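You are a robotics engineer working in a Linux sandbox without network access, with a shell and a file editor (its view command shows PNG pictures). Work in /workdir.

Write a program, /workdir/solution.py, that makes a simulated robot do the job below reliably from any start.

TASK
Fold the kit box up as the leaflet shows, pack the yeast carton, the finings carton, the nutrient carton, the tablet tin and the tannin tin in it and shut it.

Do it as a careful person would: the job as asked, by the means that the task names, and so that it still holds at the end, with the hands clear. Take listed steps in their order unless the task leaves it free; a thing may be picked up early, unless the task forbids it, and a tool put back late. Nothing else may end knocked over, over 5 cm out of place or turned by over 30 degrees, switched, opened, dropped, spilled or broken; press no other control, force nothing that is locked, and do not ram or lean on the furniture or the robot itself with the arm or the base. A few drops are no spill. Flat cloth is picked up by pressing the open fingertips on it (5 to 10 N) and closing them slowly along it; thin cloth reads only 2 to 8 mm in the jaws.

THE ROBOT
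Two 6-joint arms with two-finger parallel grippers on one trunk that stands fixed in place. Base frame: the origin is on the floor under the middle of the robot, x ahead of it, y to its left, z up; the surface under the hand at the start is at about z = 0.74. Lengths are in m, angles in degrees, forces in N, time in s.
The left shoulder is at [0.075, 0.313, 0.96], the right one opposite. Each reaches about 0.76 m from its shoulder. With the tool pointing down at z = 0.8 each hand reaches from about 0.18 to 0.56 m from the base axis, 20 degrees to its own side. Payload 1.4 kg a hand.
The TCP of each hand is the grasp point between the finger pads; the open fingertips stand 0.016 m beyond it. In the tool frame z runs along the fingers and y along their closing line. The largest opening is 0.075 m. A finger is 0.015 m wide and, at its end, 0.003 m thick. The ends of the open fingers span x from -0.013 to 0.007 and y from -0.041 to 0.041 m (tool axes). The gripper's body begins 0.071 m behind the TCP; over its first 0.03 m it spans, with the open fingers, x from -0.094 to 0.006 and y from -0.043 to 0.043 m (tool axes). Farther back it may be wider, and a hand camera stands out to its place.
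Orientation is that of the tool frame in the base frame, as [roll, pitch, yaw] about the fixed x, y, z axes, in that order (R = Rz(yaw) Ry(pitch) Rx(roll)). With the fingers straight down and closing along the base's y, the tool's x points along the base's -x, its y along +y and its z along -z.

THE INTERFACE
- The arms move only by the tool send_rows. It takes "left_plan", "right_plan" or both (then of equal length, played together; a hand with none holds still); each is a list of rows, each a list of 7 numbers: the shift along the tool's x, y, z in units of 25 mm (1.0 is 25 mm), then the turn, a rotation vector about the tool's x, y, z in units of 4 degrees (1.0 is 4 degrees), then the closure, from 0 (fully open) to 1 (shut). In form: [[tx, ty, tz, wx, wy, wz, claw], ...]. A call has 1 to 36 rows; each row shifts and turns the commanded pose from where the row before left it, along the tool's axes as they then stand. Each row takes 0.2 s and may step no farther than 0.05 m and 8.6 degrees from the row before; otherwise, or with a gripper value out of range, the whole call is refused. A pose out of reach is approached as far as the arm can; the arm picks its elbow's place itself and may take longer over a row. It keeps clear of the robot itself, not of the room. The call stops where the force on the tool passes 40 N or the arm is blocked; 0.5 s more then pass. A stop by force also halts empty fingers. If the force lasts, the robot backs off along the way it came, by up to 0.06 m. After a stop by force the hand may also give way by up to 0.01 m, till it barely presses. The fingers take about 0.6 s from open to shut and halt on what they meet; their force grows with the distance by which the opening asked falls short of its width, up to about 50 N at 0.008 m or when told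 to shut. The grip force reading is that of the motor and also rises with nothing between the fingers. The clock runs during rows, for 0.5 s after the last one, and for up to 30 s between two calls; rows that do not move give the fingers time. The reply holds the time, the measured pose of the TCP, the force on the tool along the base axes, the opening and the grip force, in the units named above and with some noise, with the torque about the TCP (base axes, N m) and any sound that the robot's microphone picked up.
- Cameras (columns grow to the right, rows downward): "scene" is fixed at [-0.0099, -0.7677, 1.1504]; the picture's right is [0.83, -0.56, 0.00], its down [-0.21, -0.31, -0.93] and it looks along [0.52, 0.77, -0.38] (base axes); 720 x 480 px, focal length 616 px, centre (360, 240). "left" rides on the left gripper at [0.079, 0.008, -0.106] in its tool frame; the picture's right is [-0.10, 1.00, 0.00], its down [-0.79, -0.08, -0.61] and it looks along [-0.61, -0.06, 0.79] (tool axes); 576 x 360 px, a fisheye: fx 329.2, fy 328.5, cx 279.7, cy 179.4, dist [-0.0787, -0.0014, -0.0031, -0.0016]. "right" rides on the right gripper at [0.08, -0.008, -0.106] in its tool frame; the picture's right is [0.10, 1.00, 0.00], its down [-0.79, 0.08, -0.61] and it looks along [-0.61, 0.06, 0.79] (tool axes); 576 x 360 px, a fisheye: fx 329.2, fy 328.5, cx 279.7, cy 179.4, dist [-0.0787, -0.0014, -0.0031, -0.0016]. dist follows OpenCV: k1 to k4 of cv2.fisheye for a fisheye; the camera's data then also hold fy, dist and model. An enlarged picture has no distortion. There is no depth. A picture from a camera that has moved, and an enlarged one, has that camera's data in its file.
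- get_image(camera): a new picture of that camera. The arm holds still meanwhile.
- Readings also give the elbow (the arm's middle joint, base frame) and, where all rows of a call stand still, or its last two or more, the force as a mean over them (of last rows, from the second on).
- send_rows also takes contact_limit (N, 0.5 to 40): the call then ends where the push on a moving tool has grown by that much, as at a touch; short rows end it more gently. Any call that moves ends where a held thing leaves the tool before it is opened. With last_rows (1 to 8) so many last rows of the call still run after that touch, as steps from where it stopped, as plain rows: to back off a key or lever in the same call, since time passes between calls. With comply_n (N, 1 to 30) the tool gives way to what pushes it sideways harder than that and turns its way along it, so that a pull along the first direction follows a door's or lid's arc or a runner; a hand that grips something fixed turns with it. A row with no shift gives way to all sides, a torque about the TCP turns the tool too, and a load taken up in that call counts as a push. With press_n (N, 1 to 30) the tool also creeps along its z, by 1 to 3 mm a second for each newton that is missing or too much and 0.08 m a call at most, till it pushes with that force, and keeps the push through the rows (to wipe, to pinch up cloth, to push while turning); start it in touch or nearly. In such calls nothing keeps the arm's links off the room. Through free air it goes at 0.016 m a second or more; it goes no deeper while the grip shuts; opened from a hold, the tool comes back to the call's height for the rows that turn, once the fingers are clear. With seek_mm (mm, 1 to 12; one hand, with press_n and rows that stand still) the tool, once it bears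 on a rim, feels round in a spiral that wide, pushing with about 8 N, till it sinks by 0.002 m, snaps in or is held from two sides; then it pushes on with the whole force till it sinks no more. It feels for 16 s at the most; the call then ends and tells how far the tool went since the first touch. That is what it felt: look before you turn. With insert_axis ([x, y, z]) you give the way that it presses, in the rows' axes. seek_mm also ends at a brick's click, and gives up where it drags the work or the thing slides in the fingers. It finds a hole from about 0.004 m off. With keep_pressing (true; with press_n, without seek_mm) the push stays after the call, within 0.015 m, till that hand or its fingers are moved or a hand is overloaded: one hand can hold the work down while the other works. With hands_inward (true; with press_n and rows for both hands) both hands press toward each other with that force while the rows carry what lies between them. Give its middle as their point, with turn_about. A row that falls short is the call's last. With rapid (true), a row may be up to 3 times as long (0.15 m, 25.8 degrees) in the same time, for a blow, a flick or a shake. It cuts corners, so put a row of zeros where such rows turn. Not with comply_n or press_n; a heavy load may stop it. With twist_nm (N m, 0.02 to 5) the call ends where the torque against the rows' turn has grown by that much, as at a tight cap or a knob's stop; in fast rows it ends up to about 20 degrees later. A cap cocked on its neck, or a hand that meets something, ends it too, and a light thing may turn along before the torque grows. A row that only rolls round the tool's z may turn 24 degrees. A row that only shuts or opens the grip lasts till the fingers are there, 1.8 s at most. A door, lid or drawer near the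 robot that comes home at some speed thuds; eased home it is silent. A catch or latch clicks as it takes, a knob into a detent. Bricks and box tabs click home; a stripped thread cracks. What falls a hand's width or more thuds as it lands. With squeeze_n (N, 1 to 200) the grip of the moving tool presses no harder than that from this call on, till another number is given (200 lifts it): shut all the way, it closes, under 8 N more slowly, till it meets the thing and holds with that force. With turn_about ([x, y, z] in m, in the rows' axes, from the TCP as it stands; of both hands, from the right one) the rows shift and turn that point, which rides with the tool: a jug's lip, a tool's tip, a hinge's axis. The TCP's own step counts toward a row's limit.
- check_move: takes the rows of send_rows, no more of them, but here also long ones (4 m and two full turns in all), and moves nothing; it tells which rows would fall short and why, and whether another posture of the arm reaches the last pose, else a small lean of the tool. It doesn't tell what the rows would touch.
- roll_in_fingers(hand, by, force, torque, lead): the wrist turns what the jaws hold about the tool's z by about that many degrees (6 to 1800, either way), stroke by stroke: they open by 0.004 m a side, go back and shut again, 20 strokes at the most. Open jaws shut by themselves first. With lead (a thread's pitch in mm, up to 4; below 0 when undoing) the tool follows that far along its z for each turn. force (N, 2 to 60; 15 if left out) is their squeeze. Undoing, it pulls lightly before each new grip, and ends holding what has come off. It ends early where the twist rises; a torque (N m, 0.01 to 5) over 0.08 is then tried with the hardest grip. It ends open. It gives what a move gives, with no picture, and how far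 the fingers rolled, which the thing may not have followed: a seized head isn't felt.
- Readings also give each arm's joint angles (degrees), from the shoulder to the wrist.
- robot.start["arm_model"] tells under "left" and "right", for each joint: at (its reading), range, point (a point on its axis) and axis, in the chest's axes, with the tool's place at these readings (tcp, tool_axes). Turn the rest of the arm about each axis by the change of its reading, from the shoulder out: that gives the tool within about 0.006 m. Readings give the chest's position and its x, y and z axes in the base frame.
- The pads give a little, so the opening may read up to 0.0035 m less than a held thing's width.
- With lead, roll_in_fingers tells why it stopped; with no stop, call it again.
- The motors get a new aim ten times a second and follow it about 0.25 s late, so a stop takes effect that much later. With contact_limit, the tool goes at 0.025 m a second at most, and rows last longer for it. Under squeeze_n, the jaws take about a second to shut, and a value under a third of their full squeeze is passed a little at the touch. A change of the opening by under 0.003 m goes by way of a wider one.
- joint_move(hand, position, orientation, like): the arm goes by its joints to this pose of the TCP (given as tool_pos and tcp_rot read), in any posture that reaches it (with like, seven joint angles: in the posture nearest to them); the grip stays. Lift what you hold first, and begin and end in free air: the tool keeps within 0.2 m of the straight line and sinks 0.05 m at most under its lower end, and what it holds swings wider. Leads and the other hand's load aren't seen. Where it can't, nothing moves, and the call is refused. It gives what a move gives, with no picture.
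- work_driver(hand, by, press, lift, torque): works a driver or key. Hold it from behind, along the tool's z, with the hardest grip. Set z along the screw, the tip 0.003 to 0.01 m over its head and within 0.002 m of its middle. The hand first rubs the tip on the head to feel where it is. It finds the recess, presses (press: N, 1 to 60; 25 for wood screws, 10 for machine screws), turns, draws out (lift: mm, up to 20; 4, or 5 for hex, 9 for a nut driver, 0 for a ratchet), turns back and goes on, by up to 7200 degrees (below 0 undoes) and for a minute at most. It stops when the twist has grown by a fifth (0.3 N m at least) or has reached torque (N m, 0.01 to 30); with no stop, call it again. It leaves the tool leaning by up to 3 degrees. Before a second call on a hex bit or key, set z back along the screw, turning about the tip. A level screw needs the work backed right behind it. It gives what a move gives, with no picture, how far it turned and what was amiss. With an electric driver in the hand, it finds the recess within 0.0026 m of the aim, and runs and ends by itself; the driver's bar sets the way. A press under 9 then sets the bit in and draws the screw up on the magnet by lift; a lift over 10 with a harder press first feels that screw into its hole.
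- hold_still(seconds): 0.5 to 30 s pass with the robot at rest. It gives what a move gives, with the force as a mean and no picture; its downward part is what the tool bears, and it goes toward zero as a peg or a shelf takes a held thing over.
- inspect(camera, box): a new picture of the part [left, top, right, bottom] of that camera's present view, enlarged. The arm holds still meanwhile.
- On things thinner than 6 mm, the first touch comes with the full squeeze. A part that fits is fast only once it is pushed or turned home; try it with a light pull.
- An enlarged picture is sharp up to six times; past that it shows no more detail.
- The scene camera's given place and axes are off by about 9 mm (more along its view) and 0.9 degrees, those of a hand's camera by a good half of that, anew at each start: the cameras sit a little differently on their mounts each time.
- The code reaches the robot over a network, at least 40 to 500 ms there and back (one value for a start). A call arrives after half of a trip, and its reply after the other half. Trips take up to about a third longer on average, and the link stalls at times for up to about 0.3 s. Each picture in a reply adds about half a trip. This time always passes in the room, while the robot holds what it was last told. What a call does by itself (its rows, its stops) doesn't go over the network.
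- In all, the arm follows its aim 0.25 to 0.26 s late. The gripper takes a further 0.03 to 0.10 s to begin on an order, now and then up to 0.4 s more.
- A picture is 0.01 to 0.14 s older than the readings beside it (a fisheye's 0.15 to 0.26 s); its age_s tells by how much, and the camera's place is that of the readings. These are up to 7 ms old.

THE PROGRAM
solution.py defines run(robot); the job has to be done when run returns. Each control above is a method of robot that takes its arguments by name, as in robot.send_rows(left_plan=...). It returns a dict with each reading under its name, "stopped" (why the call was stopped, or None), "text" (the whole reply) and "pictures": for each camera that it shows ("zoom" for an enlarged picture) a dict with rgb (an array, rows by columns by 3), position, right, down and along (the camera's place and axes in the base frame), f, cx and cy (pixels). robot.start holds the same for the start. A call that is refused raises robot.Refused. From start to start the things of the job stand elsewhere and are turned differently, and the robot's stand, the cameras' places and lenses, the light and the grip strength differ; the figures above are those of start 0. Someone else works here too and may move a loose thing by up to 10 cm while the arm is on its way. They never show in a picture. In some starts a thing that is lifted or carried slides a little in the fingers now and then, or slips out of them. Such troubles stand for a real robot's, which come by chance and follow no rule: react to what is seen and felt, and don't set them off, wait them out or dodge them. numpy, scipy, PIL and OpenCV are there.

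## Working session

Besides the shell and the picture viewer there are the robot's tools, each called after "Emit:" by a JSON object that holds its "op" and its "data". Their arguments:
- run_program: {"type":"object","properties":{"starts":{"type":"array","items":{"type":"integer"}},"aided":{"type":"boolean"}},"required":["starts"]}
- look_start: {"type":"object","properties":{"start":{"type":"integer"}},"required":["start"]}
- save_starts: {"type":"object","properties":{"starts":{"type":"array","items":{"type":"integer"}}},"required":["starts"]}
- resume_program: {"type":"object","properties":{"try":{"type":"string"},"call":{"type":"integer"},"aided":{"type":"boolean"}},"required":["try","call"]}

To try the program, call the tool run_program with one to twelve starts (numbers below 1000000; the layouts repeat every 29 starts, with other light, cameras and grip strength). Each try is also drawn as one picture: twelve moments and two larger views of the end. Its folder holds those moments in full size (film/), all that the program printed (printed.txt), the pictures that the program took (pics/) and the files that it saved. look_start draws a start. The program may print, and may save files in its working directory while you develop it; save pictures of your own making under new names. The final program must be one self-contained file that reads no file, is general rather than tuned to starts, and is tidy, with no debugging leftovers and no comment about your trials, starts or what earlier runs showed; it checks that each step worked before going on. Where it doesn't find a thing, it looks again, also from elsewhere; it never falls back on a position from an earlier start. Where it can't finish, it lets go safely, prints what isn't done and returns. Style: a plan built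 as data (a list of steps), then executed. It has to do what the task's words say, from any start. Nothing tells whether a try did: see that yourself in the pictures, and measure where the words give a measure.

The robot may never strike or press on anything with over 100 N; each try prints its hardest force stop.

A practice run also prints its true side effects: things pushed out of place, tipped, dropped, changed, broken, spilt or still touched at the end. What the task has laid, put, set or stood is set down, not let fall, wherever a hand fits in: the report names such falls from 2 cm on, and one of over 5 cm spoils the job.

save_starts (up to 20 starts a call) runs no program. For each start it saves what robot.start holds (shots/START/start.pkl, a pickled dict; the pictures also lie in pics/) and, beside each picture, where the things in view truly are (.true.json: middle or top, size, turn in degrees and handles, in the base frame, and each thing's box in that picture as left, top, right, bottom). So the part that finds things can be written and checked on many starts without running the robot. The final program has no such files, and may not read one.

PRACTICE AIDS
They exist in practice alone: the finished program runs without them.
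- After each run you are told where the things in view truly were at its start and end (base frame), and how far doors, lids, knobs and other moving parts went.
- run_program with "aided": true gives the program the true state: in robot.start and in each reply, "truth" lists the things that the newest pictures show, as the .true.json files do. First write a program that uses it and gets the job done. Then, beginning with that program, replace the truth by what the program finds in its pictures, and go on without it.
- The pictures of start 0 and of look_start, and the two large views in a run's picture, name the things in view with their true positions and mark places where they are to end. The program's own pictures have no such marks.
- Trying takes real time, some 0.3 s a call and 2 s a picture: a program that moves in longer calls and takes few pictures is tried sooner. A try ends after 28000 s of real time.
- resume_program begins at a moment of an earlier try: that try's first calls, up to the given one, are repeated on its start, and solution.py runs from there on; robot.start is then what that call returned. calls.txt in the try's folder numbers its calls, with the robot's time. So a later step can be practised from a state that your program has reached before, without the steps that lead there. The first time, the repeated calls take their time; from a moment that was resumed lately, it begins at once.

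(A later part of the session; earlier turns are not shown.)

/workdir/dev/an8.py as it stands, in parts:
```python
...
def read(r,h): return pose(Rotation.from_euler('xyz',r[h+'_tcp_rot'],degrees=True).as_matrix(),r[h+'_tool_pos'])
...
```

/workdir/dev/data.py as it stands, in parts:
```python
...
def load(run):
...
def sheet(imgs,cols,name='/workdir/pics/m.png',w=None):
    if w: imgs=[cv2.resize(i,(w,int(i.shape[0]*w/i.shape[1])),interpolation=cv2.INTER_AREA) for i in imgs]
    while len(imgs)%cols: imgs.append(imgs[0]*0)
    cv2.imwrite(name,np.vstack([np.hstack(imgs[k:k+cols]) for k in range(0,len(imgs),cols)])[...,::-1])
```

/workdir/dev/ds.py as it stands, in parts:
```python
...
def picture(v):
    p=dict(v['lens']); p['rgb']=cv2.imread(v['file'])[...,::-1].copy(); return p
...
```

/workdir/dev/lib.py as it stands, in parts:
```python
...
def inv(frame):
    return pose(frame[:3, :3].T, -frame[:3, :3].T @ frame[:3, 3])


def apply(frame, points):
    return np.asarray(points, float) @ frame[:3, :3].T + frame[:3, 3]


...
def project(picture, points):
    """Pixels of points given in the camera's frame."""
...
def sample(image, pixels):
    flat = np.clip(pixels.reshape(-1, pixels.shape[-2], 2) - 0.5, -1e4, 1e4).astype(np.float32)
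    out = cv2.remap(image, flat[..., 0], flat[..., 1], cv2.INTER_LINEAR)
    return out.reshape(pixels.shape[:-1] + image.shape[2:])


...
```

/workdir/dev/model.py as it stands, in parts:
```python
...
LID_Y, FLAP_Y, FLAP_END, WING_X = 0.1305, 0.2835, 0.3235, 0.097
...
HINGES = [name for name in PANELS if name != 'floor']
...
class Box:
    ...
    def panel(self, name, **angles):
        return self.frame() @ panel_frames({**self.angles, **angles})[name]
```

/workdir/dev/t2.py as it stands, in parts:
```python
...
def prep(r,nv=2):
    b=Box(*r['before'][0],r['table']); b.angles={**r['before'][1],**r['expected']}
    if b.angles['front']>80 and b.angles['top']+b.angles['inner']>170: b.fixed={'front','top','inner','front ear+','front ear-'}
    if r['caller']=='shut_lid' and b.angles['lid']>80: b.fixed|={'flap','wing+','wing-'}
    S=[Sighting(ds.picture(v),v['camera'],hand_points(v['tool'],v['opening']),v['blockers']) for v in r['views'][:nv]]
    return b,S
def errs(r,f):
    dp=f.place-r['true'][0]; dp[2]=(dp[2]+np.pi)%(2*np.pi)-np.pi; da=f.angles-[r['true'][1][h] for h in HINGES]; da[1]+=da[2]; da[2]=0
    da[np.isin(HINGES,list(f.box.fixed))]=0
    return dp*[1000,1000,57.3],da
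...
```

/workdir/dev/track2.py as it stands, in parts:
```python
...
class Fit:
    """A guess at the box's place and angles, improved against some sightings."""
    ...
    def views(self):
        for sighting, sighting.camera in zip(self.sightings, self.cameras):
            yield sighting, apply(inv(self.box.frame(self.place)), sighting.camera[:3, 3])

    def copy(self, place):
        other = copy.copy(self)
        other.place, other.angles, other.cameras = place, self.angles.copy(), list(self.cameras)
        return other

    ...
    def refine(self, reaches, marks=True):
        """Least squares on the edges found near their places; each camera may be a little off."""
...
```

View /workdir/pics/m.png

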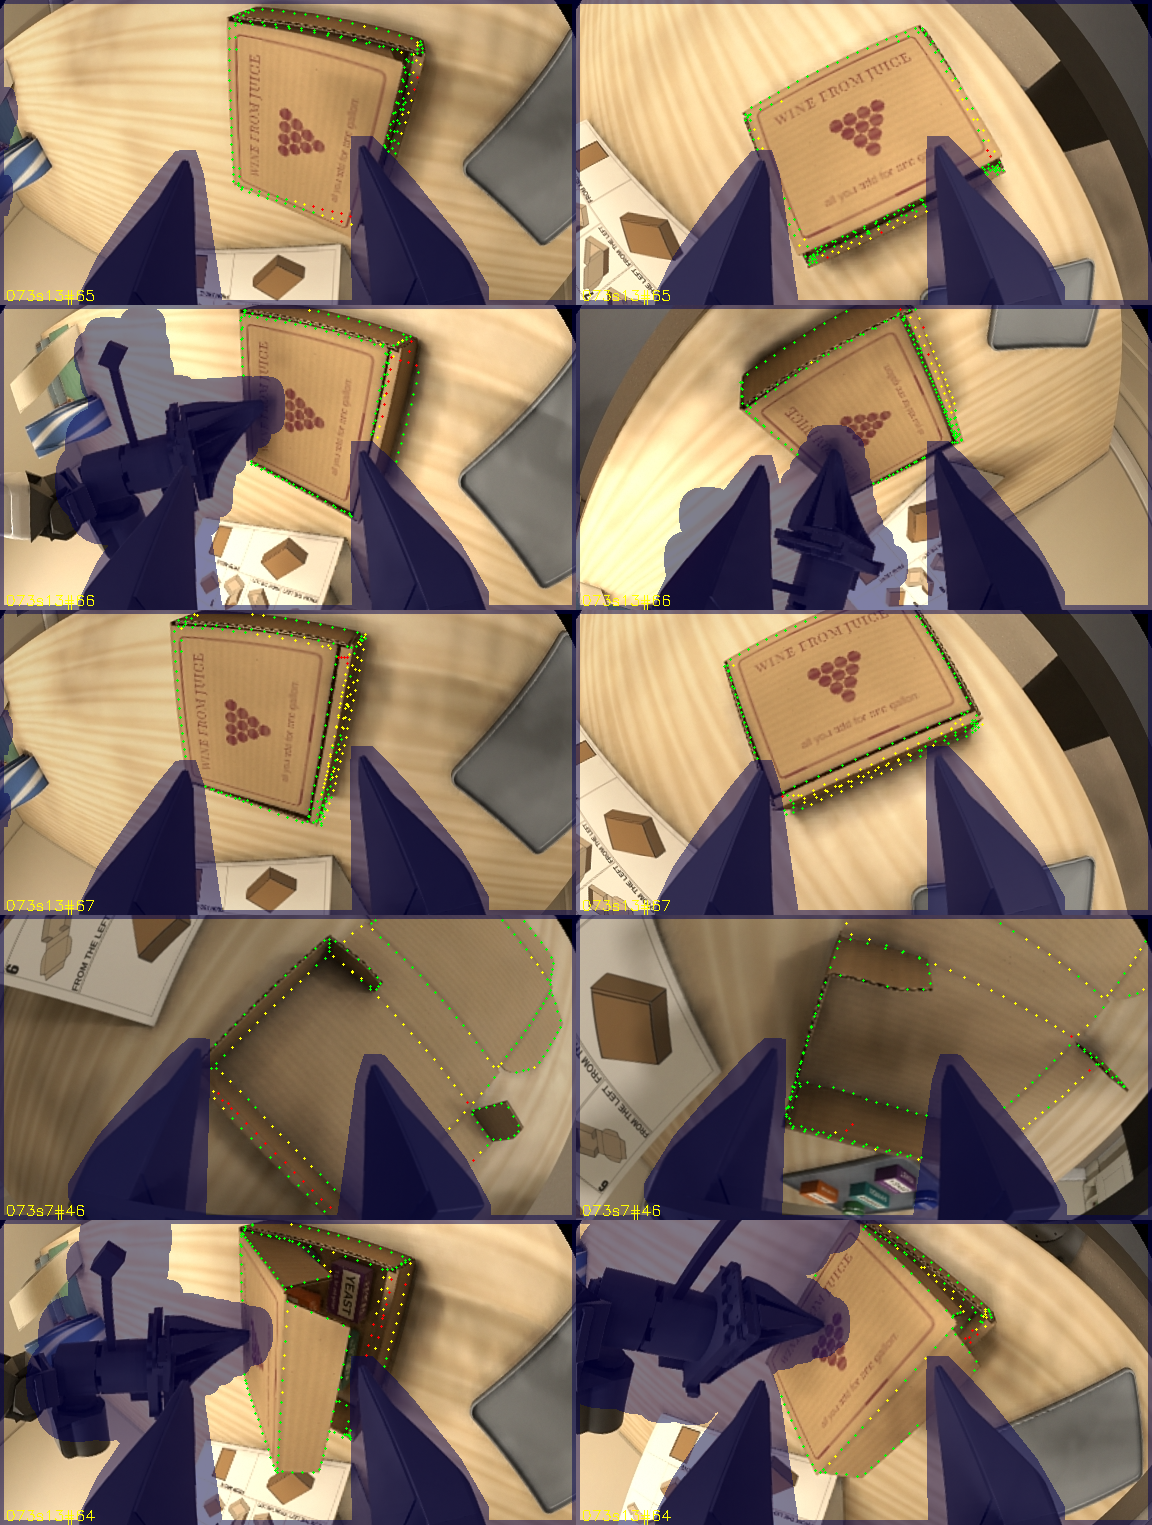

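```bash
cd /workdir/dev; grep -A75 'STEP 19' ../runs/073_start13/trace.txt | grep -v ' view\| travel' | cut -c1-175 | head -48; cat > t6.py <<'EOF'
exec(open('t2.py').read().split("if __name__")[0])
from data import sheet
D={r['id']:r for r in ds.load()}; ims=[]
for i in ('073s13#67','073s13#65'):
    r=D[i]; b,S=prep(r); b.place=r['true'][0].copy(); b.angles=dict(r['true'][1]); f=Fit(b,S,[]); f.refine((0.003,0.003)); b.place=f.place; b.angles=dict(zip(HINGES,f.angles)); print(errs(r,f))
    for (s,eye),v in zip(f.views(),r['views']):
        x,y=np.meshgrid(np.arange(-.11,.11,.0005),np.arange(.12,.30,.0005)); P=apply(inv(s.camera)@b.panel('lid'),np.dstack([x,y,0*x])); im=sample(ds.picture(v)['rgb'],project(s.lens,P)).copy()
        for xx in (-.097,.097): im[::6,int((xx+.11)/.0005)]=(0,255,0)
        for yy in (LID_Y,FLAP_Y): im[int((yy-.12)/.0005),::6]=(0,255,0)
        ims.append(im)
sheet(ims,2)
EOF
python3 t6.py
```

```text
# STEP 19 shut the lid
# arrange [-0.06] [0.13] [ 40. -60.   0.] -10.00
1216 take_wall R(-100,-0,23) m(2,-0,-0) z(-1,0) F(1,-1,-0) o29.9 g0
1217 squeeze R(-101,-0,21) m(1,-0,-3) z(-0,-0) F(0,-0,1) o2.5 g54
1218 slide R(-101,1,24) m(3,-1,-3) z(-0,-0) F(3,2,-1) o2.4 g23 box=381,-141,743,171,1
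1219 trim R(-100,-0,26) m(1,-2,-1) z(-0,-0) F(3,3,-2) o2.4 g23 box=383,-141,744,171,1 back=37
1220 leave_wal R(-99,1,22) m(2,-1,-2) z(-0,-0) F(0,-0,1) o30.2 g0 box=383,-141,741,171,0
1221 leave_wal R(-100,2,75) m(1,-0,1) z(-0,-0) F(-0,0,-2) o30.2 g0
# shut [0.15] [0.13]
1231 hold_down L(22,-65,48) m(7,-1,-5) z(1,55) F(1,-1,17) o0.2 g18 inner=90 top=90
# push [0.13] 0.02 90 -20
1233 push_lid R(2,275,98) m(2,-1,-1) z(-16,-51) F(0,-0,0) o0.0 g0
1234 push_lid R(6,227,89) m(6,-4,-5) z(-15,-51) F(-1,2,-0) o0.0 g0
1235 push_lid R(0,157,160) m(0,-3,3) z(-16,-50) F(-1,3,-0) o0.0 g0 lid=6
1236 push_lid R(5,63,109) m(5,-7,9) z(-13,-44) F(1,2,3) o0.0 g0 back=91 lid=21
1237 push_lid R(-4,45,99) m(-5,-6,8) z(-13,-39) F(2,3,3) o0.0 g0 lid=39
1238 push_lid R(-5,34,85) m(-6,-4,7) z(-12,-34) F(2,0,4) o0.0 g0 inner=88 top=91 lid=57
#   short -0.53 6.50
1239 lower_lid R(-1,39,84) m(-1,-2,5) z(-12,-34) F(-2,-0,2) o0.0 g0 lid=54
1240 let_up L(20,-95,109) m(-1,1,-0) z(0,55) F(0,-0,-2) o0.2 g19
# tuck [0.12] 0.00 1
1246 tuck_flap L(-1,-115,111) m(-1,1,-3) z(-0,5) F(0,-0,2) o39.9 g0
1247 trim L(0,-116,114) m(-0,1,0) z(0,5) F(3,-4,-0) o39.9 g0
1248 trim L(1,-115,110) m(-1,-1,-1) z(0,5) F(-2,1,0) o39.9 g0
1249 tuck_flap L(1,-105,105) m(1,-0,-3) z(0,5) F(3,-4,-1) o39.9 g0
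1250 both L(3,-91,84) m(3,5,-1) z(0,11) F(-4,0,0) o39.5 g0 R(2,39,84) m(2,-1,4) z(-12,-34) F(-1,1,1) o0.0 g0 flap=87
#    share 0.20 short -4.40 elev 18.42 18.24 0.00
1251 both L(4,-84,62) m(4,5,-2) z(1,17) F(-2,1,-1) o39.4 g0 R(2,37,82) m(2,-2,4) z(-11,-34) F(2,3,4) o0.0 g0 lid=58 flap=99
#    share 0.40 short -4.71 elev 11.99 12.43 -1.10
1252 both L(4,-84,45) m(4,1,-4) z(1,21) F(-3,-1,-0) o39.4 g0 R(2,36,77) m(2,-2,2) z(-12,-33) F(-1,2,6) o0.0 g0 lid=64 flap=101
#    share 0.56 short -1.15 elev 5.97 7.78 -2.28
1253 both L(4,-81,36) m(4,1,-3) z(1,24) F(-1,-1,-2) o39.4 g0 R(2,35,74) m(2,-1,3) z(-12,-33) F(0,2,6) o0.0 g0 lid=67 flap=103
#    share 0.68 short -1.05 elev 2.94 4.30 -2.56
1254 both L(5,-75,14) m(4,2,0) z(0,30) F(1,-1,-1) o39.5 g0 R(2,33,67) m(2,-0,3) z(-11,-33) F(0,2,8) o0.0 g0 lid=76 flap=106
#    share 1.00 short -1.42 elev -4.96 -5.00 -2.83
1255 both L(4,-85,13) m(2,1,-5) z(0,19) F(4,-4,3) o39.5 g0 R(1,36,66) m(2,1,1) z(-11,-33) F(-0,2,9) o0.0 g0 back=86 be+=89 lid=80 flap=102
1256 tuck_flap R(-10,-13,104) m(-12,-7,16) z(-13,-35) F(2,1,-0) o0.0 g0
1257 tuck_flap R(5,-7,73) m(4,5,16) z(-11,-33) F(2,9,28) o0.0 g0
1258 tuck_flap L(6,-84,28) m(4,-0,-48) z(2,16) F(-4,4,-13) o39.9 g0 box=388,-119,749,171,5 lid=83 wing+=92 flap=104
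1259 tuck_flap R(7,3,73) m(5,-7,19) z(-11,-37) F(2,0,26) o0.0 g0
1260 tuck_flap R(3,-1,69) m(0,-8,16) z(-12,-36) F(-0,0,3) o0.0 g0 box=389,-121,741,171,0 flap=92
1261 let_up R(-0,17,154) m(-11,-4,18) z(-14,-37) F(0,-1,-1) o0.0 g0 wing-=92
# shut [0.01] [0.15]
1271 hold_down L(18,-66,48) m(3,-2,-6) z(0,55) F(0,2,17) o0.2 g11 top=92 lid=94 flap=84
# push [0.15] 0.00 90 0
1273 push_lid R(2,6,91) m(2,-2,4) z(-0,-36) F(0,1,1) o0.0 g0 back=88
1274 push_lid R(4,-37,83) m(4,-0,1) z(1,-35) F(2,1,-0) o0.0 g0
1275 push_lid R(3,-42,50) m(3,5,-7) z(0,-34) F(-0,1,2) o0.0 g0
(array([ 1.6,  0.8, -0.1]), array([ 0. ,  0. ,  0. ,  0.3,  0. ,  0. , -0. ,  0. ,  1.3,  0. ,  1.3,  0. ,  0. ,  0. ]))
(array([0.2, 0.3, 0.1]), array([ 0. ,  0. ,  0. ,  1.8, -2.7,  0. ,  1.6,  0. ,  1.7,  0. , -0.7,  0. ,  0.7,  0. ]))
```

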